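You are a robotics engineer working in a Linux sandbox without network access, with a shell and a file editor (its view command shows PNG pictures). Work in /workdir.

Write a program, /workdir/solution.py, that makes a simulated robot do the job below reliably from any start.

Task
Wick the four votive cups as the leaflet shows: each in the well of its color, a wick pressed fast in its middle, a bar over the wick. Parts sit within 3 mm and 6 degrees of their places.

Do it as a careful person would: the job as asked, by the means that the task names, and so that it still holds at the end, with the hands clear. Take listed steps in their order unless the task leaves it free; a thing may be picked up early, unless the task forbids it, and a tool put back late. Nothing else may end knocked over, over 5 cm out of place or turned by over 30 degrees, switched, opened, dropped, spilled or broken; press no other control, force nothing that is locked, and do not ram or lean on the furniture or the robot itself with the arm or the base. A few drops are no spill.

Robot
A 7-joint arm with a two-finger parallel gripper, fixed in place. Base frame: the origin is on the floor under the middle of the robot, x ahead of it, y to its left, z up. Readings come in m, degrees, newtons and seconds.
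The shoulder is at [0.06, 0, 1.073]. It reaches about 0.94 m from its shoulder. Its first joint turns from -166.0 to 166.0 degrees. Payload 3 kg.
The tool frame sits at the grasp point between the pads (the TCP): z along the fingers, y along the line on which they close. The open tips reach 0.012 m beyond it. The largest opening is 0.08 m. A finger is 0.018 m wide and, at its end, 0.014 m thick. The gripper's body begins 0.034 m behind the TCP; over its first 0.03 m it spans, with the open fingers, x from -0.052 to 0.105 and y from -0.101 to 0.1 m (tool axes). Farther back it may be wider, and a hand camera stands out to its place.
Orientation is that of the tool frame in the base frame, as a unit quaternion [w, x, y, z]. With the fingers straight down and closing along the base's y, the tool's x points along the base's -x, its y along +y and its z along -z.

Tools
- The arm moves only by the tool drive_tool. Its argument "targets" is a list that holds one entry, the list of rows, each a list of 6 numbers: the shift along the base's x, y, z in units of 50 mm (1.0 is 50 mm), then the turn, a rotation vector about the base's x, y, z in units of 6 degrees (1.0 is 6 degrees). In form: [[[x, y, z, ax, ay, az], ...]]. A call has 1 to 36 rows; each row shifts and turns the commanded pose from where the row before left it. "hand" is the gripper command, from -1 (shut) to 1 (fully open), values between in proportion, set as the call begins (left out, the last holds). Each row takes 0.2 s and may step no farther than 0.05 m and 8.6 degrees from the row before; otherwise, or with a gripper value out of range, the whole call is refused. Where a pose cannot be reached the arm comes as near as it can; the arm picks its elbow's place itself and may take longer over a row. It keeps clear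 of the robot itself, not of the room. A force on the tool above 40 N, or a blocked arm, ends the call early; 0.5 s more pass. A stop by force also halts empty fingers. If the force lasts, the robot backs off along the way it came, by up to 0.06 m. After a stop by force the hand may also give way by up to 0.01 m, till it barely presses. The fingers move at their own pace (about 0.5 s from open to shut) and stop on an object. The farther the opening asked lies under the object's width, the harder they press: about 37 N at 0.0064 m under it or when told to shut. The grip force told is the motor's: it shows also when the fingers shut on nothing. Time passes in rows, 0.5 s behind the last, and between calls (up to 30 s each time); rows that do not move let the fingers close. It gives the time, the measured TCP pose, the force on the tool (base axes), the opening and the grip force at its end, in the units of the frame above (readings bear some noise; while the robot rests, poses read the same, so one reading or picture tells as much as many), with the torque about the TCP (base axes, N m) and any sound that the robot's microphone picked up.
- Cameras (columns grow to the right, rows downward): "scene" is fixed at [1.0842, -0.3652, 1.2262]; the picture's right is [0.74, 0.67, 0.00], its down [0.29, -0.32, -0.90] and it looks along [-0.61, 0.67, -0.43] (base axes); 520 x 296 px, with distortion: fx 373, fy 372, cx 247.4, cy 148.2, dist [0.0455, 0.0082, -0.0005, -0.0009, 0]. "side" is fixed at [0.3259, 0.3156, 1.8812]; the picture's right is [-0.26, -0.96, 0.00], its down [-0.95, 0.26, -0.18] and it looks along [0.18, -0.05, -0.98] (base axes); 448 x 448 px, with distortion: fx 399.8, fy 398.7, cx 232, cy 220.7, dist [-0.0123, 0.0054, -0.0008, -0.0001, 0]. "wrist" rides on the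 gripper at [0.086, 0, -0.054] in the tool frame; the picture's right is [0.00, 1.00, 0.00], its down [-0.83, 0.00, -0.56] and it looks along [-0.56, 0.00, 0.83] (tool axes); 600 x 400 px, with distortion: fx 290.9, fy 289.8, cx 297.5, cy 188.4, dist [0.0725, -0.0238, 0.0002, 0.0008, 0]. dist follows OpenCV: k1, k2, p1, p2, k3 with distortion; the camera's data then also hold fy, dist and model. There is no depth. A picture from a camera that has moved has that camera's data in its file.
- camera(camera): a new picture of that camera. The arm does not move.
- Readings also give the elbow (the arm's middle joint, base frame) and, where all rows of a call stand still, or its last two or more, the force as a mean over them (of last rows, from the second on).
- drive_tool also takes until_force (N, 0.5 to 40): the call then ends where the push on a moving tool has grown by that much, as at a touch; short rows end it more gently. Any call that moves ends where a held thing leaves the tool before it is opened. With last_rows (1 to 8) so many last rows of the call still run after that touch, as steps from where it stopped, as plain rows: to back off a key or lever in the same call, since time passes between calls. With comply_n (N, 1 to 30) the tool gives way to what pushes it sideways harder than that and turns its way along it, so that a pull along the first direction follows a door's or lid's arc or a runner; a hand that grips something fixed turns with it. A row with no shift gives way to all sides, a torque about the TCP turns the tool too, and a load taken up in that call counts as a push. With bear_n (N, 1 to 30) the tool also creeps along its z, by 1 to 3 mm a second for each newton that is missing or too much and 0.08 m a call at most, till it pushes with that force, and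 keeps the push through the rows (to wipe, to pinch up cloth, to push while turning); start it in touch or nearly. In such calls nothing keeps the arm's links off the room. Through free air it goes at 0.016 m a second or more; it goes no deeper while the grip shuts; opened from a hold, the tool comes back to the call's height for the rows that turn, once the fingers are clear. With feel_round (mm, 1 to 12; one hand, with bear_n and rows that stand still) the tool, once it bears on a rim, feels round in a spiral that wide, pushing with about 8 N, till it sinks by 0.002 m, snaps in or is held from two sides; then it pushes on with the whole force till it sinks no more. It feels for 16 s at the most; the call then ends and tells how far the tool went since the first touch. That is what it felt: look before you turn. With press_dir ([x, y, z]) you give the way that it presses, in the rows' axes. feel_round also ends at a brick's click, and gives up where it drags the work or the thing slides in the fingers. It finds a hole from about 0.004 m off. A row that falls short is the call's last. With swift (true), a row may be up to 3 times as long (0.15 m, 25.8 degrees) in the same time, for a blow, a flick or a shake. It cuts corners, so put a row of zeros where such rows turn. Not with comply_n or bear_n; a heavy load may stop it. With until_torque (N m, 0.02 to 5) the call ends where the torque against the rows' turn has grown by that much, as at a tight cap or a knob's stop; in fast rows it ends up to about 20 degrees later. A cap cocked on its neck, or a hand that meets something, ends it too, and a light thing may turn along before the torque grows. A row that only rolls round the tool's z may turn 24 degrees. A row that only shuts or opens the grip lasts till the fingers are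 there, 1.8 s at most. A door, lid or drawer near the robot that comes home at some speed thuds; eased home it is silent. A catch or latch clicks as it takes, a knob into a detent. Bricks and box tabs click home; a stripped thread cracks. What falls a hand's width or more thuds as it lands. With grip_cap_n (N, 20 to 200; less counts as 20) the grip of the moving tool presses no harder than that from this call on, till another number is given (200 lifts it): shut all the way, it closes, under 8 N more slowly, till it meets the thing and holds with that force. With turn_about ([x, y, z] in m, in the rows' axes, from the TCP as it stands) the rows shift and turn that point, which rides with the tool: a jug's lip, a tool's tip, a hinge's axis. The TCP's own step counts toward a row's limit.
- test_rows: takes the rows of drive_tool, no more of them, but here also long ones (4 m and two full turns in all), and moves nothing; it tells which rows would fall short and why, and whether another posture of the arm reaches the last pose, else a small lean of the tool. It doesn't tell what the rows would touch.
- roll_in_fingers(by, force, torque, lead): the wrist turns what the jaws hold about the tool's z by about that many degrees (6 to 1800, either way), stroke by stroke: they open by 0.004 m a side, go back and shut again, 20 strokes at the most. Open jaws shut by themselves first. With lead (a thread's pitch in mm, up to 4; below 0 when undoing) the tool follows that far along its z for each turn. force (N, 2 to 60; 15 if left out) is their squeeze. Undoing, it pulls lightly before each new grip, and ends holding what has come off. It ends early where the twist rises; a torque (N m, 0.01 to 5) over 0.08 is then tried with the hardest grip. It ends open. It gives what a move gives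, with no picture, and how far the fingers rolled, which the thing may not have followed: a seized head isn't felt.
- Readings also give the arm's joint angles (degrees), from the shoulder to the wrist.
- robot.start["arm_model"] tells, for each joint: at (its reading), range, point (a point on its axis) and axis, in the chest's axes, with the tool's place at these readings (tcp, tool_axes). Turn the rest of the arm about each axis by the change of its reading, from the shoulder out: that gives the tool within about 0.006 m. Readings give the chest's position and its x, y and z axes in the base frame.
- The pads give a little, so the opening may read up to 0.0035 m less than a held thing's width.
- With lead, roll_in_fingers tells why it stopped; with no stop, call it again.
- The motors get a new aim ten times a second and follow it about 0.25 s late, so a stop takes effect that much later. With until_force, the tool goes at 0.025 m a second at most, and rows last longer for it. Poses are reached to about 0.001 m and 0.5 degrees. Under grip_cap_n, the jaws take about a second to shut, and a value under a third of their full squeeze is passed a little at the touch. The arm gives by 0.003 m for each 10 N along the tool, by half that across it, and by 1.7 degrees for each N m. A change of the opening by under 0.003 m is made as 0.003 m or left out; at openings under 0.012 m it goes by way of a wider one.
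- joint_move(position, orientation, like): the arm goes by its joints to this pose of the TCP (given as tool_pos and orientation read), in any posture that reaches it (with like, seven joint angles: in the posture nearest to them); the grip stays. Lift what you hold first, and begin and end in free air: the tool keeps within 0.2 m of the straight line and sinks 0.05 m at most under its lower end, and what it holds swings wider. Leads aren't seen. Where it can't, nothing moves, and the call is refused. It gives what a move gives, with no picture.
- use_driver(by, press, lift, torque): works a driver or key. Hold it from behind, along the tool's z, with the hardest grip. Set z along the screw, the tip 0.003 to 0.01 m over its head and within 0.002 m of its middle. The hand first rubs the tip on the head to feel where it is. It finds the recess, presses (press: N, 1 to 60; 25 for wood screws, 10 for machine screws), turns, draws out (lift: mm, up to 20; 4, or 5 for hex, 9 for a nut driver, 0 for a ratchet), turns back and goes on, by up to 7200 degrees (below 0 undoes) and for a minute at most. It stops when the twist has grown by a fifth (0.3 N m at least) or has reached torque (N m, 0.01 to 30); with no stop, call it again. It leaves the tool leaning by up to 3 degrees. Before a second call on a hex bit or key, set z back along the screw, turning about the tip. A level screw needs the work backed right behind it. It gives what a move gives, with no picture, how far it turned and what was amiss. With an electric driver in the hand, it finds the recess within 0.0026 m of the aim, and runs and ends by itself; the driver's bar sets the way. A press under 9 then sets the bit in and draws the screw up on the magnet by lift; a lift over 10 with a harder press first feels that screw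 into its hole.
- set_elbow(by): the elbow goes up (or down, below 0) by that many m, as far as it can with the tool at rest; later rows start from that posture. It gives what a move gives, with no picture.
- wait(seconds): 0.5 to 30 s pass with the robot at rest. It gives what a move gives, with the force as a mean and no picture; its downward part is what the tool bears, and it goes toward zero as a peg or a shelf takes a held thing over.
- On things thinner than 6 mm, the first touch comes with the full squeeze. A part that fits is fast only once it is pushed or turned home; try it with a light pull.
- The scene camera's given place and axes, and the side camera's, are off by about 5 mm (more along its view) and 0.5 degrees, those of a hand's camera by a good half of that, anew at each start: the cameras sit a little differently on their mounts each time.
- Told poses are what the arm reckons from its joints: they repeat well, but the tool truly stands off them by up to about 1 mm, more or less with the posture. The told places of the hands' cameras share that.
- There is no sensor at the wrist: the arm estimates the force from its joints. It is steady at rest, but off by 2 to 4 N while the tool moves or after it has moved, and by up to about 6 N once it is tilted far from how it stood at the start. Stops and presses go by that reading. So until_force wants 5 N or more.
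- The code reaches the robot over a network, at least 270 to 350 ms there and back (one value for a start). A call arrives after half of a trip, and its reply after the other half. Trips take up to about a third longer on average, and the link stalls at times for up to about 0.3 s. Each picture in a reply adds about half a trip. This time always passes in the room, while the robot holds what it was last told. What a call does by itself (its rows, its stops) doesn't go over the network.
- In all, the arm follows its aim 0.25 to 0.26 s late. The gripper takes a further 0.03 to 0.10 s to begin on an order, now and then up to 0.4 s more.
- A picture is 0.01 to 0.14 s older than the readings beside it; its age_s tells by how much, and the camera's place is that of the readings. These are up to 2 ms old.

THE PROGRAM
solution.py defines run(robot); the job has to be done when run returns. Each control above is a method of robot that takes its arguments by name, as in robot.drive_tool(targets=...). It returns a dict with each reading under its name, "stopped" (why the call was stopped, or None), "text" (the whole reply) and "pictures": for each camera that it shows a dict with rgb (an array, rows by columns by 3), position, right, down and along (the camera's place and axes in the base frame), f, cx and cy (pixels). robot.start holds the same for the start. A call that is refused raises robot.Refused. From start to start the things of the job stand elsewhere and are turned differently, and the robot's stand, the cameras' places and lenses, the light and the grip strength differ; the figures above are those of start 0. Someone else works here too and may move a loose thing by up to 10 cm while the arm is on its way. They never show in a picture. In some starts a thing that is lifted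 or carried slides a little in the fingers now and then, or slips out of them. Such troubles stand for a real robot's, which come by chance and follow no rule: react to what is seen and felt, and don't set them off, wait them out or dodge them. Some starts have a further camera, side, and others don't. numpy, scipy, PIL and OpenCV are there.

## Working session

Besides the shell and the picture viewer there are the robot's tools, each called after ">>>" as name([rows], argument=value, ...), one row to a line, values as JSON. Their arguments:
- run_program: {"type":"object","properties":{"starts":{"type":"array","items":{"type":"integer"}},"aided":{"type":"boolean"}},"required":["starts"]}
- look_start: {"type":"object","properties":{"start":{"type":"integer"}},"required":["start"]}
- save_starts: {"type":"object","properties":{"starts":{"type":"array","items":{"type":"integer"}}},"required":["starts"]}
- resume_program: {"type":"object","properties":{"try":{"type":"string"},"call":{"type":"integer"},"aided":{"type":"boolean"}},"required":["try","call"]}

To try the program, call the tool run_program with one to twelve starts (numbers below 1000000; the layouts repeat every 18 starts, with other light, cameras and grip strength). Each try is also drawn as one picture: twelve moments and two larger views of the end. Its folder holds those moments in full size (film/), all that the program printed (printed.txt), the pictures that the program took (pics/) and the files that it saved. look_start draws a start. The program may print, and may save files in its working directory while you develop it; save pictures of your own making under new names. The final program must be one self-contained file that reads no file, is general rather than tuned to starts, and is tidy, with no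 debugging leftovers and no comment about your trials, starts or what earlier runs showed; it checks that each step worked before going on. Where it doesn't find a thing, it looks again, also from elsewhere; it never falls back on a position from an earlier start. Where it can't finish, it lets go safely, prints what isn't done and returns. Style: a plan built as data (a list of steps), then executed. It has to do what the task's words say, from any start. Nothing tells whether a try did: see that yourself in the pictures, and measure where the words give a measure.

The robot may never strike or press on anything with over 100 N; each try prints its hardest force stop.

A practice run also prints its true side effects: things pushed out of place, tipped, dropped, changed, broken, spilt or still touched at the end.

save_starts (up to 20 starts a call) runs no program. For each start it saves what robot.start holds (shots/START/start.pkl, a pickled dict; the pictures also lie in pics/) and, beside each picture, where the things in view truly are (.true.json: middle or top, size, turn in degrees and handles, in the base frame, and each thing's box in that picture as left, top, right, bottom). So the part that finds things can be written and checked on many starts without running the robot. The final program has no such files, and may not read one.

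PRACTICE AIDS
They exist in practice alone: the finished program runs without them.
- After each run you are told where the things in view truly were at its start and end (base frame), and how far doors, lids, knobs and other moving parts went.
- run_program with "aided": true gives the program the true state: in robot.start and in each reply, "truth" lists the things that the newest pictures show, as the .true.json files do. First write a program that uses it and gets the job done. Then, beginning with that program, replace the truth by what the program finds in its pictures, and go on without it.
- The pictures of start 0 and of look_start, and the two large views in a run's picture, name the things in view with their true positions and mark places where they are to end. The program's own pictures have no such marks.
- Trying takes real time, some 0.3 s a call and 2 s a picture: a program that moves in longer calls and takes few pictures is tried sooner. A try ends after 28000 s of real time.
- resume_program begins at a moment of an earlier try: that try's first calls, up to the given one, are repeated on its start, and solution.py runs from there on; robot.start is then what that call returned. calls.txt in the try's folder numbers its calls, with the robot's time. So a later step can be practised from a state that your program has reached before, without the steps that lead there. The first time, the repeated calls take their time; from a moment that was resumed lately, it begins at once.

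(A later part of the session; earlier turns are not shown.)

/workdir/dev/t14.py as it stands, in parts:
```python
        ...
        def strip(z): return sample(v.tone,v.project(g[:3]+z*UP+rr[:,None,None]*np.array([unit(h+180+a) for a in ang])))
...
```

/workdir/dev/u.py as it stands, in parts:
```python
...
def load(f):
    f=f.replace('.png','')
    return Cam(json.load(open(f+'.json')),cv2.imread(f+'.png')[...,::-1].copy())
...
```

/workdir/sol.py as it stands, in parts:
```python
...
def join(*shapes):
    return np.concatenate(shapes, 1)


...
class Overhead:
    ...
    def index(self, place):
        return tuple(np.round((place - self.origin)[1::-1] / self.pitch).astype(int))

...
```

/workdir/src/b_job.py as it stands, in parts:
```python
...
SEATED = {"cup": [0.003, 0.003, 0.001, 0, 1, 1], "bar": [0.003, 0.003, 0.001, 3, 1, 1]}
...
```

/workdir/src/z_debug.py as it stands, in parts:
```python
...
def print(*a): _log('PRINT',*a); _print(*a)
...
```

>>> run_program(starts=[154,155,156,157,158,159,160,161,162,163,164,165], aided=true)

```text
start 154: the program ran to its end; ended at 1427 s after 872 calls; force stops 0; side effects: vt wick1 on the floor; vt bar1 on the floor; vt wick2 on the floor; vt bar2 on the floor; vt cup blue on the floor; vt wick3 on the floor; picture: runs/051_start154/film.png
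truly, at the start (base frame, m): pouring plate middle [0.378, 0.42, 0.75], turned -124.0 degrees; white votive cup middle [0.3, 0.601, 0.766], turned -44.0 degrees; votive wick middle [0.499, 0.205, 0.777], turned 46.0 degrees; centering bar middle [0.595, 0.359, 0.747], turned 33.0 degrees; green votive cup middle [0.2, 0.558, 0.766], turned -153.0 degrees; votive wick middle [0.579, 0.263, 0.777], turned -54.0 degrees; centering bar middle [0.65, 0.314, 0.747], turned 119.0 degrees; blue votive cup middle [0.199, 0.716, 0.766], turned 154.0 degrees; votive wick middle [0.709, 0.206, 0.777], turned -15.0 degrees; centering bar middle [0.603, 0.178, 0.747], turned -58.0 degrees; red votive cup middle [0.442, 0.266, 0.766], turned -133.0 degrees; votive wick middle [0.769, 0.123, 0.777], turned -105.0 degrees; centering bar middle [0.564, 0.029, 0.747], turned -166.0 degrees
truly, at the end (base frame, m): pouring plate middle [0.378, 0.42, 0.75], turned -124.0 degrees; white votive cup middle [-10.738, -6.058, -59.994], turned -32.0 degrees; votive wick middle [0.294, -0.37, 0.038], turned -78.0 degrees; centering bar middle [0.506, -0.222, 0.007], turned 152.0 degrees; green votive cup middle [-12.162, -4.667, -59.974], turned -129.0 degrees; votive wick middle [0.545, -0.972, 0.005], turned 91.0 degrees; centering bar middle [0.408, 0.148, 0.008], turned -126.0 degrees; blue votive cup middle [0.394, -0.365, 0.027], turned -150.0 degrees; votive wick middle [0.992, 0.438, 0.005], turned -56.0 degrees; centering bar middle [0.488, -1.016, 0.008], turned -78.0 degrees; red votive cup middle [0.782, -0.329, 0.028], turned 4.0 degrees; votive wick middle [0.335, -0.214, 0.005], turned -125.0 degrees; centering bar middle [0.586, -0.094, 0.007], turned 133.0 degrees
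truly, parts that move: blue mailer right inner wall turns from 90 (shut) to 0 (open) degrees: 0 at the start, 0 to 0 on the way, 0 at the end; blue mailer right back ear turns from 90 (shut) to 0 (open) degrees: 0 at the start, 0 to 0 on the way, 0 at the end; blue mailer right lid wing turns from 90 (shut) to 0 (open) degrees: 0 at the start, 0 to 0 on the way, 0 at the end
All four cups are wicked.

start 155: the program ran to its end; ended at 945 s after 553 calls; force stops 0; side effects: vt wick1 on the floor; vt bar1 on the floor; vt cup green on the floor; vt wick2 on the floor; vt bar2 on the floor; vt wick3 on the floor; picture: runs/051_start155/film.png
truly, at the start (base frame, m): pouring plate middle [0.128, 0.572, 0.75], turned -6.0 degrees; white votive cup middle [-0.07, 0.416, 0.766], turned -59.0 degrees; votive wick middle [0.335, 0.539, 0.777], turned 8.0 degrees; centering bar middle [0.312, 0.434, 0.747], turned -142.0 degrees; green votive cup middle [-0.122, 0.599, 0.766], turned -139.0 degrees; votive wick middle [0.413, 0.54, 0.777], turned -149.0 degrees; centering bar middle [0.369, 0.45, 0.747], turned 90.0 degrees; blue votive cup middle [-0.252, 0.621, 0.766], turned 95.0 degrees; votive wick middle [0.385, 0.703, 0.777], turned 5.0 degrees; centering bar middle [0.475, 0.659, 0.747], turned -62.0 degrees; red votive cup middle [0.131, 0.432, 0.766], turned -148.0 degrees; votive wick middle [0.394, 0.629, 0.777], turned 15.0 degrees; centering bar middle [0.476, 0.377, 0.747], turned 91.0 degrees
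truly, at the end (base frame, m): pouring plate middle [0.128, 0.572, 0.75], turned -6.0 degrees; white votive cup middle [-3.254, -11.923, -59.994], turned -41.0 degrees; votive wick middle [0.523, 0.032, 0.011], turned 168.0 degrees; centering bar middle [0.828, 0.249, 0.007], turned 69.0 degrees; green votive cup middle [0.652, -0.824, 0.028], turned 105.0 degrees; votive wick middle [0.665, -0.165, 0.005], turned 163.0 degrees; centering bar middle [0.443, 0.199, 0.007], turned 68.0 degrees; blue votive cup middle [-7.257, -11.923, -59.989], turned 59.0 degrees; votive wick middle [0.428, 0.017, 0.005], turned 129.0 degrees; centering bar middle [0.827, -0.362, 0.007], turned 115.0 degrees; red votive cup middle [-9.259, -11.921, -59.996], turned -161.0 degrees; votive wick middle [1.171, -0.009, 0.005], turned 50.0 degrees; centering bar middle [1.515, 0.659, 0.008], turned -130.0 degrees
truly, parts that move: blue mailer right inner wall turns from 90 (shut) to 0 (open) degrees: 0 at the start, 0 to 0 on the way, 0 at the end
All four cups are wicked.

start 156: the program ran to its end; ended at 1307 s after 735 calls; force stops 0; side effects: vt wick1 on the floor; vt cup green on the floor; vt wick2 on the floor; vt bar2 on the floor; vt cup blue on the floor; vt wick3 on the floor; picture: runs/051_start156/film.png
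truly, at the start (base frame, m): pouring plate middle [0.016, 0.619, 0.75], turned -79.0 degrees; white votive cup middle [-0.274, 0.671, 0.766], turned 143.0 degrees; votive wick middle [0.155, 0.679, 0.777], turned 160.0 degrees; centering bar middle [0.272, 0.582, 0.747], turned -15.0 degrees; green votive cup middle [-0.153, 0.483, 0.766], turned 32.0 degrees; votive wick middle [0.261, 0.635, 0.777], turned 6.0 degrees; centering bar middle [0.25, 0.496, 0.747], turned 56.0 degrees; blue votive cup middle [-0.309, 0.47, 0.766], turned -48.0 degrees; votive wick middle [0.317, 0.661, 0.777], turned 14.0 degrees; centering bar middle [0.345, 0.546, 0.747], turned 102.0 degrees; red votive cup middle [-0.169, 0.577, 0.766], turned -145.0 degrees; votive wick middle [0.362, 0.657, 0.777], turned -164.0 degrees; centering bar middle [0.437, 0.592, 0.747], turned 46.0 degrees
truly, at the end (base frame, m): pouring plate middle [0.016, 0.619, 0.75], turned -79.0 degrees; white votive cup middle [-3.291, -11.874, -59.997], turned -172.0 degrees; votive wick middle [0.542, -0.049, 0.005], turned -87.0 degrees; centering bar middle [0.811, -0.747, 0.108], turned 129.0 degrees; green votive cup middle [0.646, -0.185, 0.028], turned 109.0 degrees; votive wick middle [0.515, -0.098, 0.005], turned 135.0 degrees; centering bar middle [0.373, 0.316, 0.007], turned 35.0 degrees; blue votive cup middle [0.333, 0.073, 0.028], turned -121.0 degrees; votive wick middle [0.565, -0.024, 0.028], turned 40.0 degrees; centering bar middle [0.851, -0.286, 0.008], turned -80.0 degrees; red votive cup middle [0.554, -0.01, 0.027], turned -140.0 degrees; votive wick middle [0.957, -0.442, 0.105], turned 118.0 degrees; centering bar middle [0.483, 0.38, 0.007], turned 73.0 degrees
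truly, parts that move: blue mailer right inner wall turns from 90 (shut) to 0 (open) degrees: 0 at the start, 0 to 0 on the way, 0 at the end
All four cups are wicked.

start 157: the program ran to its end; ended at 1331 s after 809 calls; force stops 0; side effects: vt cup white on the floor; vt wick1 on the floor; vt cup green on the floor; vt bar2 on the floor; vt wick3 on the floor; vt bar3 on the floor; picture: runs/051_start157/film.png
truly, at the start (base frame, m): pouring plate middle [0.431, 0.484, 0.75], turned 46.0 degrees; white votive cup middle [0.168, 0.582, 0.766], turned -126.0 degrees; votive wick middle [0.69, 0.404, 0.777], turned 168.0 degrees; centering bar middle [0.506, 0.363, 0.747], turned 65.0 degrees; green votive cup middle [0.248, 0.5, 0.766], turned -122.0 degrees; votive wick middle [0.739, 0.222, 0.777], turned -13.0 degrees; centering bar middle [0.743, 0.372, 0.747], turned -162.0 degrees; blue votive cup middle [0.381, 0.763, 0.766], turned 67.0 degrees; votive wick middle [0.631, 0.27, 0.777], turned -73.0 degrees; centering bar middle [0.625, 0.121, 0.747], turned 78.0 degrees; red votive cup middle [0.286, 0.645, 0.766], turned -47.0 degrees; votive wick middle [0.722, 0.114, 0.777], turned -175.0 degrees; centering bar middle [0.773, 0.152, 0.747], turned 175.0 degrees
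truly, at the end (base frame, m): pouring plate middle [0.431, 0.484, 0.75], turned 46.0 degrees; white votive cup middle [0.406, -0.47, 0.027], turned 50.0 degrees; votive wick middle [0.683, -0.782, 0.005], turned 98.0 degrees; centering bar middle [0.506, 0.363, 0.747], turned 65.0 degrees; green votive cup middle [0.015, -0.911, 0.028], turned 79.0 degrees; votive wick middle [0.499, 0.585, 0.792], turned 127.0 degrees; centering bar middle [0.525, -1.355, 0.007], turned -24.0 degrees; blue votive cup middle [-13.516, -3.201, -59.986], turned 151.0 degrees; votive wick middle [0.418, -0.482, 0.027], turned 50.0 degrees; centering bar middle [0.412, -0.078, 0.008], turned 26.0 degrees; red votive cup middle [0.513, 0.585, 0.778], turned 13.0 degrees; votive wick middle [0.169, -0.154, 0.005], turned -13.0 degrees; centering bar middle [0.955, 0.782, 0.007], turned 42.0 degrees
truly, parts that move: blue mailer right inner wall turns from 90 (shut) to 0 (open) degrees: 0 at the start, 0 to 0 on the way, 0 at the end
wick in the red cup: the red cup does not show in its well
wick in the red cup: the red cup does not show in its well
wick in the red cup: no wick stands upright in the red cup
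wick in the red cup: the red cup does not show in its well
Not done: wick in the red cup, bar on the red cup, last look at the red cup

start 158: the program ran to its end; ended at 1442 s after 810 calls; force stops 3, the hardest at 59 N; side effects: vt wick1 on the floor; vt bar1 on the floor; vt wick2 on the floor; vt bar2 on the floor; vt cup blue on the floor; vt wick3 on the floor; picture: runs/051_start158/film.png
truly, at the start (base frame, m): pouring plate middle [0.314, 0.509, 0.75], turned -94.0 degrees; white votive cup middle [0.055, 0.381, 0.766], turned -141.0 degrees; votive wick middle [0.479, 0.561, 0.777], turned -14.0 degrees; centering bar middle [0.466, 0.478, 0.747], turned -43.0 degrees; green votive cup middle [0.126, 0.502, 0.766], turned -54.0 degrees; votive wick middle [0.518, 0.601, 0.777], turned -11.0 degrees; centering bar middle [0.593, 0.514, 0.747], turned 83.0 degrees; blue votive cup middle [-0.115, 0.622, 0.766], turned 120.0 degrees; votive wick middle [0.607, 0.696, 0.777], turned -14.0 degrees; centering bar middle [0.548, 0.409, 0.747], turned 85.0 degrees; red votive cup middle [-0.06, 0.371, 0.766], turned -66.0 degrees; votive wick middle [0.718, 0.456, 0.777], turned 4.0 degrees; centering bar middle [0.639, 0.372, 0.747], turned 51.0 degrees
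truly, at the end (base frame, m): pouring plate middle [0.314, 0.509, 0.75], turned -94.0 degrees; white votive cup middle [-3.045, -11.925, -60.006], turned 158.0 degrees; votive wick middle [0.725, -0.24, 0.005], turned -71.0 degrees; centering bar middle [0.431, -0.055, 0.017], turned 125.0 degrees; green votive cup middle [-5.051, -11.976, -60.003], turned 5.0 degrees; votive wick middle [0.451, -0.45, 0.005], turned 7.0 degrees; centering bar middle [0.481, -0.074, 0.023], turned -35.0 degrees; blue votive cup middle [0.386, -0.343, 0.028], turned 141.0 degrees; votive wick middle [0.473, -0.133, 0.005], turned 113.0 degrees; centering bar middle [0.753, 0.189, 0.008], turned -151.0 degrees; red votive cup middle [-9.055, -11.975, -60.004], turned 57.0 degrees; votive wick middle [0.914, -0.588, 0.304], turned -51.0 degrees; centering bar middle [0.296, 0.508, 0.767], turned 0.0 degrees
truly, parts that move: blue mailer right inner wall turns from 90 (shut) to 0 (open) degrees: 0 at the start, 0 to 0 on the way, 0 at the end
wick in the white cup: the wick slipped out of the fingers
wick in the red cup: the wick slipped out of the fingers
All four cups are wicked.
judge no wick stands upright in the white cup

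start 159: the program ran to its end; ended at 1561 s after 921 calls; force stops 0; side effects: vt wick1 on the floor; vt bar1 on the floor; vt cup green on the floor; vt wick2 on the floor; vt cup blue on the floor; vt wick3 on the floor; picture: runs/051_start159/film.png
truly, at the start (base frame, m): pouring plate middle [0.232, 0.592, 0.75], turned -4.0 degrees; white votive cup middle [0.231, 0.451, 0.766], turned -153.0 degrees; votive wick middle [0.452, 0.592, 0.777], turned -13.0 degrees; centering bar middle [0.318, 0.74, 0.747], turned 49.0 degrees; green votive cup middle [-0.201, 0.566, 0.766], turned 82.0 degrees; votive wick middle [0.498, 0.616, 0.777], turned 16.0 degrees; centering bar middle [0.518, 0.55, 0.747], turned 121.0 degrees; blue votive cup middle [-0.077, 0.729, 0.766], turned 24.0 degrees; votive wick middle [0.608, 0.652, 0.777], turned -11.0 degrees; centering bar middle [0.539, 0.435, 0.747], turned 88.0 degrees; red votive cup middle [0.117, 0.429, 0.766], turned 116.0 degrees; votive wick middle [0.653, 0.628, 0.777], turned -140.0 degrees; centering bar middle [0.645, 0.472, 0.747], turned 131.0 degrees; sealed travel tin middle [-0.32, 0.49, 0.75], turned 0.0 degrees
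truly, at the end (base frame, m): pouring plate middle [0.232, 0.592, 0.75], turned -4.0 degrees; white votive cup middle [-3.103, -11.925, -59.995], turned -180.0 degrees; votive wick middle [0.403, -0.312, 0.005], turned -9.0 degrees; centering bar middle [0.317, -0.113, 0.007], turned 107.0 degrees; green votive cup middle [0.511, -0.439, 0.026], turned 175.0 degrees; votive wick middle [1.203, -0.844, 0.005], turned 52.0 degrees; centering bar middle [1.0, -0.831, 0.108], turned -178.0 degrees; blue votive cup middle [0.498, -0.385, 0.027], turned 0.0 degrees; votive wick middle [0.51, -0.253, 0.005], turned -8.0 degrees; centering bar middle [0.439, -0.09, 0.007], turned -103.0 degrees; red votive cup middle [-9.104, -11.925, -59.993], turned 161.0 degrees; votive wick middle [0.23, -0.144, 0.005], turned -156.0 degrees; centering bar middle [0.452, -0.358, 0.008], turned 60.0 degrees
truly, parts that move: blue mailer right inner wall turns from 90 (shut) to 0 (open) degrees: 0 at the start, 0 to 0 on the way, 0 at the end
All four cups are wicked.

start 160: the program ran to its end; ended at 1282 s after 762 calls; force stops 0; side effects: vt wick1 on the floor; vt bar1 on the floor; vt wick2 on the floor; vt bar2 on the floor; vt wick3 on the floor; vt bar3 on the floor; picture: runs/051_start160/film.png
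truly, at the start (base frame, m): pouring plate middle [0.029, 0.636, 0.75], turned -20.0 degrees; white votive cup middle [-0.184, 0.426, 0.766], turned -134.0 degrees; votive wick middle [0.292, 0.631, 0.777], turned -153.0 degrees; centering bar middle [0.317, 0.711, 0.747], turned 36.0 degrees; green votive cup middle [0.182, 0.433, 0.766], turned -7.0 degrees; votive wick middle [0.336, 0.575, 0.777], turned 2.0 degrees; centering bar middle [0.318, 0.517, 0.747], turned 19.0 degrees; blue votive cup middle [-0.07, 0.46, 0.766], turned 106.0 degrees; votive wick middle [0.438, 0.498, 0.777], turned -75.0 degrees; centering bar middle [0.34, 0.431, 0.747], turned 116.0 degrees; red votive cup middle [-0.336, 0.619, 0.766], turned -125.0 degrees; votive wick middle [0.436, 0.629, 0.777], turned 145.0 degrees; centering bar middle [0.42, 0.429, 0.747], turned 89.0 degrees
truly, at the end (base frame, m): pouring plate middle [0.029, 0.636, 0.75], turned -20.0 degrees; white votive cup middle [-3.312, -11.874, -59.997], turned -161.0 degrees; votive wick middle [0.615, -0.151, 0.005], turned 118.0 degrees; centering bar middle [0.552, 0.165, 0.009], turned 136.0 degrees; green votive cup middle [-5.312, -11.874, -59.994], turned 19.0 degrees; votive wick middle [0.558, -0.079, 0.005], turned -79.0 degrees; centering bar middle [0.502, 0.081, 0.023], turned 114.0 degrees; blue votive cup middle [-7.299, -11.922, -59.998], turned 168.0 degrees; votive wick middle [0.74, 0.263, 0.005], turned -62.0 degrees; centering bar middle [0.639, 0.037, 0.012], turned 80.0 degrees; red votive cup middle [0.614, -0.108, 0.028], turned -170.0 degrees; votive wick middle [0.621, 0.02, 0.037], turned -25.0 degrees; centering bar middle [0.414, -0.013, 0.015], turned -155.0 degrees
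truly, parts that move: blue mailer right inner wall turns from 90 (shut) to 0 (open) degrees: 0 at the start, 0 to 0 on the way, 0 at the end
All four cups are wicked.
judge the red cup does not show in its well

start 161: the program ran to its end; ended at 1007 s after 567 calls; force stops 0; side effects: vt wick1 on the floor; vt bar1 on the floor; vt cup green on the floor; vt wick2 on the floor; vt bar2 on the floor; vt cup blue on the floor; picture: runs/051_start161/film.png
truly, at the start (base frame, m): pouring plate middle [0.188, 0.715, 0.75], turned -5.0 degrees; white votive cup middle [0.026, 0.554, 0.766], turned -26.0 degrees; votive wick middle [0.344, 0.601, 0.777], turned 6.0 degrees; centering bar middle [0.325, 0.501, 0.747], turned -173.0 degrees; green votive cup middle [0.166, 0.536, 0.766], turned -82.0 degrees; votive wick middle [0.398, 0.744, 0.777], turned -20.0 degrees; centering bar middle [0.466, 0.584, 0.747], turned 122.0 degrees; blue votive cup middle [-0.067, 0.758, 0.766], turned -103.0 degrees; votive wick middle [0.444, 0.764, 0.777], turned 19.0 degrees; centering bar middle [0.472, 0.478, 0.747], turned 100.0 degrees; red votive cup middle [-0.2, 0.47, 0.766], turned -63.0 degrees; votive wick middle [0.489, 0.736, 0.777], turned -83.0 degrees; centering bar middle [0.532, 0.548, 0.747], turned 88.0 degrees
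truly, at the end (base frame, m): pouring plate middle [0.188, 0.715, 0.75], turned -5.0 degrees; white votive cup middle [-3.2, -11.827, -59.989], turned -5.0 degrees; votive wick middle [0.65, -0.098, 0.005], turned 55.0 degrees; centering bar middle [0.97, -0.178, 0.007], turned -83.0 degrees; green votive cup middle [0.36, 0.094, 0.028], turned 5.0 degrees; votive wick middle [-0.254, -0.353, 0.005], turned -67.0 degrees; centering bar middle [1.988, -0.271, 0.007], turned 174.0 degrees; blue votive cup middle [0.408, -0.617, 0.027], turned -136.0 degrees; votive wick middle [0.798, -0.312, 0.005], turned -176.0 degrees; centering bar middle [0.076, -0.184, 0.054], turned 62.0 degrees; red votive cup middle [-0.328, -0.39, 0.028], turned -115.0 degrees; votive wick middle [0.42, -0.629, 0.027], turned -136.0 degrees; centering bar middle [1.033, -0.011, 0.008], turned 7.0 degrees
truly, parts that move: blue mailer right inner wall turns from 90 (shut) to 0 (open) degrees: 0 at the start, 0 to 0 on the way, 0 at the end
All four cups are wicked.

start 162: the program ran to its end; ended at 1705 s after 1031 calls; force stops 0; side effects: vt wick2 on the floor; vt cup blue on the floor; vt wick3 on the floor; vt bar3 on the floor; vt wick4 on the floor; vt bar4 on the floor; picture: runs/051_start162/film.png
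truly, at the start (base frame, m): pouring plate middle [0.602, 0.407, 0.75], turned 94.0 degrees; white votive cup middle [0.293, 0.68, 0.766], turned 23.0 degrees; votive wick middle [0.762, 0.277, 0.777], turned -44.0 degrees; centering bar middle [0.657, 0.154, 0.747], turned 17.0 degrees; green votive cup middle [0.422, 0.274, 0.766], turned -146.0 degrees; votive wick middle [0.798, 0.257, 0.777], turned -55.0 degrees; centering bar middle [0.862, 0.343, 0.747], turned 164.0 degrees; blue votive cup middle [0.44, 0.625, 0.766], turned -111.0 degrees; votive wick middle [0.838, 0.134, 0.777], turned -11.0 degrees; centering bar middle [0.725, 0.007, 0.747], turned 51.0 degrees; red votive cup middle [0.284, 0.474, 0.766], turned -29.0 degrees; votive wick middle [0.801, 0.091, 0.777], turned -57.0 degrees; centering bar middle [0.689, 0.107, 0.747], turned 54.0 degrees
truly, at the end (base frame, m): pouring plate middle [0.602, 0.407, 0.75], turned 94.0 degrees; white votive cup middle [-10.656, -6.067, -60.003], turned -40.0 degrees; votive wick middle [0.582, 0.535, 0.795], turned -55.0 degrees; centering bar middle [-0.108, -0.837, 0.308], turned -116.0 degrees; green votive cup middle [-12.074, -4.65, -60.001], turned 119.0 degrees; votive wick middle [0.307, -0.476, 0.005], turned -50.0 degrees; centering bar middle [0.581, 0.534, 0.806], turned -175.0 degrees; blue votive cup middle [0.67, -0.049, 0.027], turned -118.0 degrees; votive wick middle [0.24, -0.483, 0.005], turned 126.0 degrees; centering bar middle [0.239, 0.038, 0.008], turned -92.0 degrees; red votive cup middle [0.581, 0.535, 0.778], turned -85.0 degrees; votive wick middle [0.25, -0.492, 0.01], turned 110.0 degrees; centering bar middle [0.529, -0.259, 0.008], turned -178.0 degrees; leaflet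 middle [0.827, 0.612, 0.873], turned -44.0 degrees
truly, parts that move: blue mailer right inner wall turns from 90 (shut) to 0 (open) degrees: 0 at the start, 0 to 0 on the way, 0 at the end
All four cups are wicked.
TIME CAP

start 163: the program ran to its end; ended at 1279 s after 726 calls; force stops 0; side effects: vt wick1 on the floor; vt bar1 on the floor; vt wick2 on the floor; vt bar2 on the floor; vt cup blue on the floor; vt wick3 on the floor; picture: runs/051_start163/film.png
truly, at the start (base frame, m): pouring plate middle [0.224, 0.479, 0.75], turned -130.0 degrees; white votive cup middle [0.128, 0.672, 0.766], turned -86.0 degrees; votive wick middle [0.578, 0.399, 0.777], turned -22.0 degrees; centering bar middle [0.453, 0.48, 0.747], turned -45.0 degrees; green votive cup middle [0.154, 0.803, 0.766], turned -5.0 degrees; votive wick middle [0.625, 0.368, 0.777], turned -28.0 degrees; centering bar middle [0.722, 0.366, 0.747], turned 42.0 degrees; blue votive cup middle [-0.039, 0.611, 0.766], turned -92.0 degrees; votive wick middle [0.593, 0.172, 0.777], turned -70.0 degrees; centering bar middle [0.425, 0.089, 0.747], turned 67.0 degrees; red votive cup middle [0.072, 0.534, 0.766], turned -33.0 degrees; votive wick middle [0.518, 0.182, 0.777], turned -34.0 degrees; centering bar middle [0.446, 0.202, 0.747], turned 10.0 degrees
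truly, at the end (base frame, m): pouring plate middle [0.224, 0.479, 0.75], turned -130.0 degrees; white votive cup middle [-10.893, -6.032, -59.987], turned -48.0 degrees; votive wick middle [0.652, -1.919, 0.005], turned -6.0 degrees; centering bar middle [0.372, -1.002, 0.007], turned -108.0 degrees; green votive cup middle [-12.302, -4.571, -59.993], turned -2.0 degrees; votive wick middle [1.384, 0.436, 0.028], turned 29.0 degrees; centering bar middle [0.551, -1.019, 0.008], turned 148.0 degrees; blue votive cup middle [1.393, 0.421, 0.027], turned -151.0 degrees; votive wick middle [0.491, -0.09, 0.012], turned -47.0 degrees; centering bar middle [1.378, 0.448, 0.027], turned -151.0 degrees; red votive cup middle [0.364, -0.139, 0.028], turned 73.0 degrees; votive wick middle [0.481, -0.214, 0.005], turned 175.0 degrees; centering bar middle [0.505, -0.076, 0.012], turned -3.0 degrees
truly, parts that move: blue mailer right inner wall turns from 90 (shut) to 0 (open) degrees: 0 at the start, 0 to 0 on the way, 0 at the end
red cup: the cup slipped out of the fingers
wick in the green cup: the wick slipped out of the fingers
All four cups are wicked.
judge the white cup does not show in its well

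start 164: the program ran to its end; ended at 1282 s after 800 calls; force stops 0; side effects: vt cup white on the floor; vt wick1 on the floor; vt bar1 on the floor; vt wick2 on the floor; vt bar2 on the floor; vt wick3 on the floor; picture: runs/051_start164/film.png
truly, at the start (base frame, m): pouring plate middle [0.31, 0.586, 0.75], turned -139.0 degrees; white votive cup middle [0.185, 0.658, 0.766], turned -85.0 degrees; votive wick middle [0.48, 0.448, 0.777], turned 171.0 degrees; centering bar middle [0.407, 0.47, 0.747], turned 150.0 degrees; green votive cup middle [0.11, 0.576, 0.766], turned 19.0 degrees; votive wick middle [0.541, 0.441, 0.777], turned 87.0 degrees; centering bar middle [0.617, 0.508, 0.747], turned -142.0 degrees; blue votive cup middle [0.028, 0.644, 0.766], turned 163.0 degrees; votive wick middle [0.721, 0.342, 0.777], turned -60.0 degrees; centering bar middle [0.67, 0.463, 0.747], turned -103.0 degrees; red votive cup middle [0.109, 0.736, 0.766], turned 79.0 degrees; votive wick middle [0.693, 0.29, 0.777], turned -7.0 degrees; centering bar middle [0.518, 0.128, 0.747], turned 28.0 degrees
truly, at the end (base frame, m): pouring plate middle [0.309, 0.586, 0.75], turned -139.0 degrees; white votive cup middle [0.573, -0.74, 0.028], turned -89.0 degrees; votive wick middle [0.531, -0.706, 0.005], turned 164.0 degrees; centering bar middle [0.546, -0.179, 0.011], turned 37.0 degrees; green votive cup middle [-12.226, -4.502, -59.993], turned -19.0 degrees; votive wick middle [0.491, -0.236, 0.009], turned -174.0 degrees; centering bar middle [0.588, -0.158, 0.008], turned -80.0 degrees; blue votive cup middle [-13.651, -3.134, -59.989], turned 166.0 degrees; votive wick middle [0.551, -0.292, 0.005], turned -7.0 degrees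; centering bar middle [0.513, -0.076, 0.01], turned -46.0 degrees; red votive cup middle [-15.065, -1.722, -59.994], turned 13.0 degrees; votive wick middle [0.535, -0.168, 0.01], turned 43.0 degrees; centering bar middle [0.569, -0.798, 0.007], turned -98.0 degrees
truly, parts that move: blue mailer right inner wall turns from 90 (shut) to 0 (open) degrees: 0 at the start, 0 to 0 on the way, 0 at the end
All four cups are wicked.
judge the red cup does not show in its well

start 165: the program ran to its end; ended at 1438 s after 856 calls; force stops 0; side effects: vt wick1 on the floor; vt bar1 on the floor; vt wick2 on the floor; vt bar2 on the floor; vt cup blue on the floor; vt wick3 on the floor; picture: runs/051_start165/film.png
truly, at the start (base frame, m): pouring plate middle [0.444, 0.598, 0.75], turned 124.0 degrees; white votive cup middle [0.101, 0.637, 0.766], turned -91.0 degrees; votive wick middle [0.569, 0.375, 0.777], turned 154.0 degrees; centering bar middle [0.429, 0.342, 0.747], turned -171.0 degrees; green votive cup middle [0.254, 0.508, 0.766], turned -152.0 degrees; votive wick middle [0.694, 0.447, 0.777], turned -36.0 degrees; centering bar middle [0.666, 0.337, 0.747], turned -168.0 degrees; blue votive cup middle [0.228, 0.752, 0.766], turned -94.0 degrees; votive wick middle [0.741, 0.241, 0.777], turned -167.0 degrees; centering bar middle [0.66, 0.198, 0.747], turned -142.0 degrees; red votive cup middle [0.356, 0.409, 0.766], turned -79.0 degrees; votive wick middle [0.815, 0.212, 0.777], turned -158.0 degrees; centering bar middle [0.793, 0.305, 0.747], turned 82.0 degrees
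truly, at the end (base frame, m): pouring plate middle [0.444, 0.598, 0.75], turned 124.0 degrees; white votive cup middle [-10.721, -5.999, -59.995], turned -117.0 degrees; votive wick middle [0.263, -0.075, 0.008], turned 86.0 degrees; centering bar middle [0.265, -0.076, 0.008], turned 83.0 degrees; green votive cup middle [-12.118, -4.538, -59.991], turned -169.0 degrees; votive wick middle [0.498, -0.363, 0.005], turned -126.0 degrees; centering bar middle [0.446, -0.274, 0.01], turned -117.0 degrees; blue votive cup middle [0.311, -0.142, 0.026], turned 171.0 degrees; votive wick middle [0.534, -0.246, 0.005], turned 102.0 degrees; centering bar middle [0.815, -0.657, 0.008], turned -83.0 degrees; red votive cup middle [1.667, 0.752, 0.028], turned 47.0 degrees; votive wick middle [0.799, -0.274, 0.005], turned 71.0 degrees; centering bar middle [0.921, 0.063, 0.008], turned 125.0 degrees
truly, parts that move: blue mailer right inner wall turns from 90 (shut) to 0 (open) degrees: 0 at the start, 0 to 0 on the way, 0 at the end
All four cups are wicked.
judge the white cup does not show in its well
```

```bash
cd /workdir && cat > dev/t30.py <<'E'
import glob,json,sys,collections
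for d in sorted(glob.glob(f'runs/{sys.argv[1]}_*')):
    s=int(d.split('start')[1]); L=open(d+'/out.txt').read().split('\n'); G=collections.defaultdict(list); post=False
    try: T={t[0]:t for t in map(json.loads,open(d+'/trials.txt'))}
    except Exception: T={}
    for l in L:
        if 'JOB END' in l: post=True; end=l.split()[0]
        if ' PULL ' in l: r=json.loads(l.split(' PULL ')[1]); G[r['c']].append(('P' if r['z']>0.7535 else '.') if post else ('p' if r['z']>0.7535 else ','))
        if ' GENTLE ' in l: r=json.loads(l.split(' GENTLE ')[1]); G[r['c']].append(' [%s %.1f q%.1f %s] '%('ok' if r['ok'] else 'NO',r['ys'][1][0]-r['ys'][2][0],min(y[1] for y in r['ys']),''.join('%+d'%(b-a) if a and b else '?' for a,b in r['T'])))
    for c,g in G.items(): print(s,end,c[0],''.join(g),'=>',c in T and ('FAST' if T[c][1] else 'LOOSE' if T[c][2] else 'lost'))
E
python3 dev/t30.py 051
```

```text
154 689.6 w p [NO 5.3 q1.0 +2+2] .......P [ok -0.5 q0.9 +0+0]  => FAST
154 689.6 g p [ok -0.6 q1.0 +0+0]  => FAST
154 689.6 b p [ok -0.6 q0.9 +0+0]  => FAST
154 689.6 r p [NO 6.0 q1.0 +2+2] .................. [NO 5.9 q0.9 +2+1]  => LOOSE
155 684.1 w p [ok 0.1 q0.8 +0+0]  => FAST
155 684.1 g p [ok -0.5 q0.6 +0+0]  => FAST
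155 684.1 b ,p [ok 0.1 q0.7 +0+0]  => FAST
155 684.1 r p [ok -0.1 q0.7 +0+0]  => FAST
156 750.8 w ,p [ok -0.6 q0.4 +0-12]  => LOOSE
156 750.8 g p [NO 1.4 q0.4 +2-12] ......P [ok 0.2 q1.0 +0+0]  => FAST
156 750.8 b p [NO 1.1 q0.4 +2+2] P [ok -0.5 q1.0 +0+0]  => FAST
156 750.8 r p [ok 0.2 q1.0 +0+0]  => FAST
157 734.8 w p [NO 4.4 q0.6 +2+2] ...P [ok -0.5 q1.0 +0+0]  => FAST
157 734.8 g p [ok -0.6 q0.9 +0+0]  => FAST
157 734.8 b ,,,p [NO 5.5 q0.9 +1+1] .................. [ok 0.2 q0.4 +3+2]  => LOOSE
158 836.3 w p [NO -2.7 q0.3 ??]  => LOOSE
158 836.3 g p [ok -0.5 q0.1 -5-31]  => LOOSE
158 836.3 b p [ok 0.8 q0.3 -1+37]  => LOOSE
158 836.3 r p [NO 5.0 q0.7 +2+2] .................. [NO 5.2 q0.9 +2+2]  => LOOSE
159 916.2 w ,,,,,,,,p [NO 4.9 q0.5 +3+3] P [NO 5.1 q0.6 +2+3]  => LOOSE
159 916.2 g ,,,p [ok -0.2 q0.7 +0+0]  => FAST
159 916.2 b p [ok -0.6 q1.0 +0+1]  => FAST
159 916.2 r p [NO 3.3 q0.5 +2+3] .................. [NO 2.6 q0.4 +3+2]  => LOOSE
160 690.4 w p [ok 0.1 q0.7 +0+0]  => FAST
160 690.4 g ,p [ok -0.6 q0.9 +0+0]  => FAST
160 690.4 r p [NO 4.7 q0.3 +2+2]  => LOOSE
160 690.4 b  [NO 5.4 q0.6 +2+3] .................. [NO 7.9 q0.5 +2+3]  => LOOSE
161 733.7 w p [ok -0.2 q0.5 +0+0]  => FAST
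161 733.7 g p [ok 0.1 q0.8 +0+0]  => FAST
161 733.7 b p [ok -0.5 q0.9 +0+0]  => FAST
161 733.7 r  [ok 0.3 q0.8 +0+1]  => FAST
162 857.9 w p [NO 4.9 q0.6 +1+2] .................. [NO 3.1 q0.5 +2+1]  => LOOSE
162 857.9 g p [NO 6.1 q0.5 +3+3] .................. [ok 0.3 q0.5 +2+3]  => LOOSE
162 857.9 b ,,,,,,p [ok 0.7 q1.0 +0+0]  => FAST
162 857.9 r ,,,p [ok 0.1 q1.0 +0+0]  => False
163 978.4 w ,,,,,,p [NO 4.8 q0.8 +3+2]  => LOOSE
163 978.4 g ,,p [ok -0.5 q0.9 +0+0]  => FAST
163 978.4 b p [ok -0.5 q0.8 +0+0]  => FAST
163 978.4 r p [ok 0.2 q0.8 +0+0]  => FAST
164 700.7 w p [ok -0.6 q0.9 +0+0]  => FAST
164 700.7 g ,p [ok 0.0 q0.6 +0+0]  => FAST
164 700.7 b p [NO -1.0 q0.3 +2+2] .................. [ok 0.4 q0.5 +2+2]  => LOOSE
164 700.7 r p [NO 4.9 q0.8 +1+1]  => LOOSE
165 825.6 w p [NO 5.5 q0.6 +2+3]  => LOOSE
165 825.6 g ,,,,,,,,p [ok 0.2 q1.0 +0+0]  => FAST
165 825.6 b p [NO 5.3 q0.8 +2+2] .................. [NO 5.7 q0.8 +2+2]  => LOOSE
165 825.6 r  [ok -0.4 q0.7 +0+0]  => FAST
```

```bash
cd /workdir && awk '/> fix_wick red/,/> lay_bar green/' runs/051_start154/out.txt | cut -c1-220
```

```text
 399.7 #243 > fix_wick red
 399.7 #243   > approach <wick  [0.7698 0.1229 0.74   0.    ] l0 p0 s0.91 m0> <g 15+0 t0+0 h(0, 0, 0.067) w0.0024>
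 404.7 #245     m wick q0.97 d [-0.3  0.1 -0.   0.   0.2  0.1] tool [  0.1  -0.9 167.1] err [ 0.7 -0.1 -0. ] tilt 0
 408.4 #247     m wick q0.92 d [ 0.3 -0.4  0.   0.   0.  -0. ] tool [  0.6   1.4 101.9] err [ 1.  -0.5  0. ] tilt 0
 413.6 #250     m wick q0.75 d [ 0.2  0.  -0.   0.  -0.1 -0. ] tool [ 1.1  0.6 66.7] err [ 1.2 -0.4 -0. ] tilt 0
 413.6 #250   < approach -> True
 417.4 #252   = pick_up <wick  [0.7702 0.1226 0.74   0.    ] l0 p0 s0.91 m0> <g 15+0 t0+0 h(0, 0, 0.067) w0.0024> -> True
 425.9 #255   m plate q0.94 d [ 0.2  0.  -0.   0.   0.   0. ] tool  err [0.5 0.4 0.1] tilt 0
 425.9 #255   > line_up  0.0005
 425.9 #256     m wick q0.71 d [ 0.9 -0.2 -1.9  0.   0.  -0. ] tool [-0.2  0.  68.9] err [ 1.7 -0.8 -2. ] tilt 0
 425.9 #256     m rim q0.90 d [-0.4  0.   0.3  0.   0.  -0. ] tool [ 1.  -0.4 85.6] err [0.5 0.4 0.3] tilt 0
 428.2 #257     miss [ 1.15 -0.44] False
 428.2 #258     m wick q0.71 d [ 1.2  0.4 -1.4  0.  -0.  -0. ] tool [-0.1  0.6 68.5] err [ 2.1  0.2 -1.6] tilt 0
 428.2 #258     m rim q0.90 d [-0.4  0.1  0.3  0.   0.  -0. ] tool [-0.1 -0.2 85.6] err [0.6 0.6 0.3] tilt 0
 428.2 #258     miss [ 0.03 -0.83] True
 428.2 #258   < line_up -> [ 0.3171  0.3072  0.8214  0.     -0.019  -0.0192]
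 436.5 #262   > make_fast red
 438.7 #264     m plate q0.95 d [ 0.1  0.2 -0.2 -0.   0.   0. ] tool  err [ 0.5  0.6 -0.1] tilt 0
 438.7 #264     > wick_offset red
 440.9 #266       m rim q0.86 d [-0.3  0.   0.   0.   0.   0. ] tool [ 0.3 39.6 67.9] err [0.7 0.6 0. ] tilt 0
 443.5 #268       m rim q0.90 d [-0.5  0.1  0.2  0.   0.1 -0. ] tool [  0.5 -40.1  67.3] err [0.5 0.7 0.2] tilt 0
 443.5 #268     < wick_offset -> [-0.0007  0.0007  0.    ]
 445.7 #270     m rim q0.83 d [-0.6  0.3  0.4  0.  -0.  -0.1] tool [ 1.  -1.  55.6] err [0.4 0.9 0.4] tilt 0
 453.4 #274     m rim q0.86 d [-0.7  0.2  0.3  0.   0.  -0. ] tool [-0.3 -0.5 36.4] err [0.3 0.8 0.3] tilt 0
 453.4 #276     m rim q0.90 d [-0.7  0.4  0.4  0.   0.  -0. ] tool [-0.3 -0.7 40.5] err [0.3 1.  0.4] tilt 0
 455.7 #277     miss [-0.84 -0.85] False
 455.7 #278     m rim q0.89 d [-0.5 -0.1  0.5  0.  -0.  -0.1] tool [-0.2  0.3 40.6] err [0.5 0.5 0.5] tilt 0
 457.5 #279     miss [-0.91  0.05] False
 457.5 #280     m rim q0.90 d [-0.5  0.1  0.3  0.  -0.  -0.1] tool [ 0.9  0.2 40.3] err [0.5 0.7 0.3] tilt 0
 457.5 #280     miss [ 0.13 -0.12] True
 466.2 #285     m rim q0.86 d [-0.7  0.2  0.3  0.   0.  -0. ] tool [-0.3 -0.5 36.4] err [0.3 0.8 0.3] tilt 0
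 466.2 #286     PULL {"c": "red", "depth": 1, "seen": true, "z": 0.756, "wz": 0.762, "tilt": 0, "hand": [0.0, 0.0], "op": 0.0013, "F": [-0.2, -0.5, -0.2, 2.5, -2.9], "quick": false}
 470.5 #288   < make_fast -> True
 470.5 #288 > lay_bar white
 470.5 #288   > approach <bar  [ 0.565   0.0297  0.754  14.    ] l0 p0 s0.93 m0> <g 0+0 t0+0 h(0, 0, 0.0055) w0.016>
 474.7 #290     m bar q0.99 d [ 0.3 -0.1 -0.1 -0.3  0.   0. ] tool [  0.7  -0.3 105.8] err [ 0.6  0.6 -0.1] tilt 0
 477.6 #292     m bar q0.96 d [-0.2 -0.1  0.1 -0.1  0.   0. ] tool [ 0.4  0.1 40.5] err [0.4 0.5 0.1] tilt 0
 482.8 #295     m bar q0.98 d [0.2 0.1 0.1 0.1 0.  0. ] tool [0.4 0.7 5.6] err [0.6 0.6 0.1] tilt 0
 482.8 #295   < approach -> True
 486.4 #297   = pick_up <bar  [ 0.5646  0.0296  0.754  13.6947] l0 p0 s0.95 m0> <g 0+0 t0+0 h(0, 0, 0.0055) w0.016> -> True
 492.3 #298   STOP None ['out of reach, approached as far as the arm can: row 25 (row 25: joint 1 at its end (1 is at the shoulder); short by 0.014 m and 1.0 degrees)'] [0.5467, 0.4422, 0.8766] [-1.5, 0.2, -1.1] 0.0157 [
 494.4 #299   STOP None ['out of reach, approached as far as the arm can: row 6 (row 6: joint 1 at its end (1 is at the shoulder); short by 0.009 m and 0.0 degrees)'] [0.5484, 0.4404, 0.9738] [-1.6, 1.2, 0.4] 0.0157 [163
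 500.0 #300   = regroup -> None
 506.3 #303   m plate q0.96 d [-0.2 -0.7  0.1 -0.   0.   0. ] tool  err [ 0.4 -0.   0. ] tilt 0
 506.3 #303   > wick_offset white
 508.5 #305     m rim q0.84 d [ 0.9  0.4 -0.1  0.   0.   0. ] tool [ 0.7 40.3 68.1] err [ 0.8 -0.  -0.1] tilt 0
 510.8 #307     m rim q0.77 d [0.5 0.3 0.  0.  0.  0. ] tool [ -0.6 -39.1  68.3] err [ 0.4 -0.1  0. ] tilt 0
 510.8 #307   < wick_offset -> [ 0.0001 -0.0002  0.    ]
 514.0 #309   > line_up 
 514.0 #310     m bar q0.91 d [ 0.8  0.2 -0.6 -0.1  0.3  0.8] tool [-0.   0.2  6.1] err [ 1.5 -0.2 -1.1] tilt 1
 514.0 #310     m rim q0.93 d [ 0.7  0.4  0.2  0.  -0.  -0. ] tool [ 0.1  0.6 56.8] err [0.6 0.  0.2] tilt 0
 514.0 #310     miss [-0.2   0.39] True
 514.0 #310   < line_up -> [  0.4605   0.5208   0.8549 -33.9171   0.3043   0.8086]
 518.4 #312   BAR SEATED white [0.0, 0.2, 0.0]
 522.6 #314   > check_seat bar white
 524.9 #316     m plate q0.94 d [-0.1  0.1  0.   0.   0.   0. ] tool  err [0.3 0.1 0. ] tilt 0
 524.9 #316     m bar q0.95 d [-0.1  0.1  0.2 -0.3 -0.1 -0.2] tool [ 0.5 -0.9 72.7] err [ 0.7 -0.1  0.2] tilt 0
 524.9 #316   < check_seat -> 
 524.9 #316 > lay_bar green
```

```bash
cd /workdir && cat > dev/t31.py <<'E'
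import glob,json,sys,re,numpy as np,pickle
from scipy.spatial.transform import Rotation as R
num=lambda s:np.array([float(x) for x in re.findall(r'-?\d+\.?\d*(?:e-?\d+)?',s)])
rows=[]
for d in sorted(sum((glob.glob(f'runs/{r}_*') for r in sys.argv[1:]),[])):
    s=int(d.split('start')[1]); L=open(d+'/out.txt').read().split('\n'); log={e['n']:e for e in json.load(open(d+'/log.json'))}
    try: T={t[0]:t[1] for t in map(json.loads,open(d+'/trials.txt')) if t[2]}
    except Exception: T={}
    G={}; cur={}; B={}
    for l in L:
        if ' GENTLE ' in l:
            r=json.loads(l.split(' GENTLE ')[1])
            G.setdefault(r['c'],None if not all(a and b for a,b in r['T']) else sum(b-a for a,b in r['T']) in (0,1))
        if not l.strip() or '#' not in l: continue
        n=int(l.split('#')[1].split()[0])
        if '< wick_offset' in l: cur['off']=num(l.split('->')[1])*1000; cur['noff']=n
        if ' m bar ' in l and 'tool [' in l: cur['bar']=num(l.split('tool ')[1].split('err')[0]); cur['bard']=num(l.split(' d ')[1].split('tool')[0]); cur['n']=n
        if ' m rim ' in l and 'tool [' in l: cur['rim']=num(l.split('tool ')[1].split('err')[0]); cur['rimd']=num(l.split(' d ')[1].split('tool')[0])
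        if ' miss ' in l: cur['miss']=num(l.split(' miss ')[1])
        if 'BAR SEATED' in l: B[l.split()[-4]]=dict(cur,ns=n,F=num(l[l.index('['):]))
    for c,b in B.items():
        ok=G.get(c) if c in G else T.get(c)
        if ok is None: continue
        e0,e1=log[b['n']],log[b['ns']]; A=R.from_quat(np.roll(e0['orientation'],-1)).as_matrix(); A1=R.from_quat(np.roll(e1['orientation'],-1)).as_matrix()
        drift=(np.array(e1['tool_pos'])-e0['tool_pos'])@A*1000
        rows.append(dict(d=d,s=s,c=c,ok=ok,mx=b['miss'][0],my=b['miss'][1],ox=(b['off']@A)[0],oy=(b['off']@A)[1],bx=b['bar'][0],by=b['bar'][1],bz=b['bar'][2],roll=b['bard'][4],pitch=b['bard'][5],rz=b['rimd'][2],dx=drift[0],dy=drift[1],dz=drift[2],
          turn=np.degrees(R.from_matrix(A1@A.T).magnitude()),Fz=b['F'][2],r=np.hypot(e0['tool_pos'][0]-.06,e0['tool_pos'][1]),n=b['n'],ns=b['ns'],noff=b['noff']))
pickle.dump(rows,open('/tmp/rows.pkl','wb'))
y=np.array([r['ok'] for r in rows],float); print(len(y),y.mean())
for k in 'mx my ox oy bx by bz roll pitch rz dx dy dz turn Fz r'.split():
    x=np.array([r[k] for r in rows]); o=np.argsort(x); q=np.array_split(o,4)
    print('%6s mean %6.2f sd %5.2f corr %5.2f abs %5.2f '%(k,x.mean(),x.std(),np.corrcoef(x,y)[0,1],np.corrcoef(np.abs(x-np.median(x)),y)[0,1]),' '.join('%5.2f:%3.0f%%'%(x[i].mean(),100*y[i].mean()) for i in q))
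E
python3 dev/t31.py 050 051
```

```text
89 0.5617977528089888
    mx mean   0.08 sd  0.34 corr -0.08 abs -0.06  -0.34: 57% -0.00: 59%  0.18: 59%  0.52: 50%
    my mean   0.03 sd  0.30 corr  0.02 abs -0.01  -0.36: 52% -0.08: 68%  0.14: 50%  0.43: 55%
    ox mean   0.06 sd  0.49 corr -0.17 abs -0.00  -0.53: 70% -0.10: 50%  0.19: 68%  0.71: 36%
    oy mean   0.04 sd  0.33 corr  0.00 abs  0.13  -0.35: 61% -0.08: 41%  0.12: 64%  0.48: 59%
    bx mean   0.31 sd  0.76 corr  0.03 abs -0.08  -0.64: 43%  0.05: 59%  0.61: 64%  1.27: 59%
    by mean   0.14 sd  0.22 corr  0.11 abs -0.16  -0.16: 43%  0.12: 50%  0.23: 64%  0.36: 68%
    bz mean   5.36 sd  0.65 corr -0.32 abs -0.10   4.54: 78%  5.17: 50%  5.64: 73%  6.15: 23%
  roll mean  -0.02 sd  0.34 corr -0.09 abs -0.02  -0.43: 57% -0.10: 64%  0.07: 59%  0.41: 45%
 pitch mean  -0.04 sd  0.36 corr -0.06 abs  0.04  -0.44: 52% -0.19: 59%  0.03: 55%  0.46: 59%
    rz mean   0.15 sd  0.18 corr -0.13 abs  0.04  -0.09: 65%  0.11: 59%  0.24: 41%  0.35: 59%
    dx mean   0.02 sd  0.44 corr -0.12 abs -0.08  -0.51: 65% -0.10: 50%  0.13: 64%  0.56: 45%
    dy mean   0.05 sd  0.36 corr -0.17 abs  0.00  -0.36: 65% -0.11: 55%  0.16: 59%  0.55: 45%
    dz mean  41.74 sd  0.85 corr  0.19 abs  0.01  40.56: 48% 41.69: 45% 42.06: 68% 42.70: 64%
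  turn mean   0.03 sd  0.06 corr -0.19 abs -0.19   0.00: 52%  0.00: 64%  0.00: 73%  0.13: 36%
    Fz mean   0.60 sd  1.21 corr -0.04 abs -0.03  -0.94: 61%  0.22: 50%  1.02: 64%  2.17: 50%
     r mean   0.62 sd  0.09 corr  0.06 abs  0.16   0.51: 61%  0.61: 45%  0.66: 45%  0.73: 73%
```

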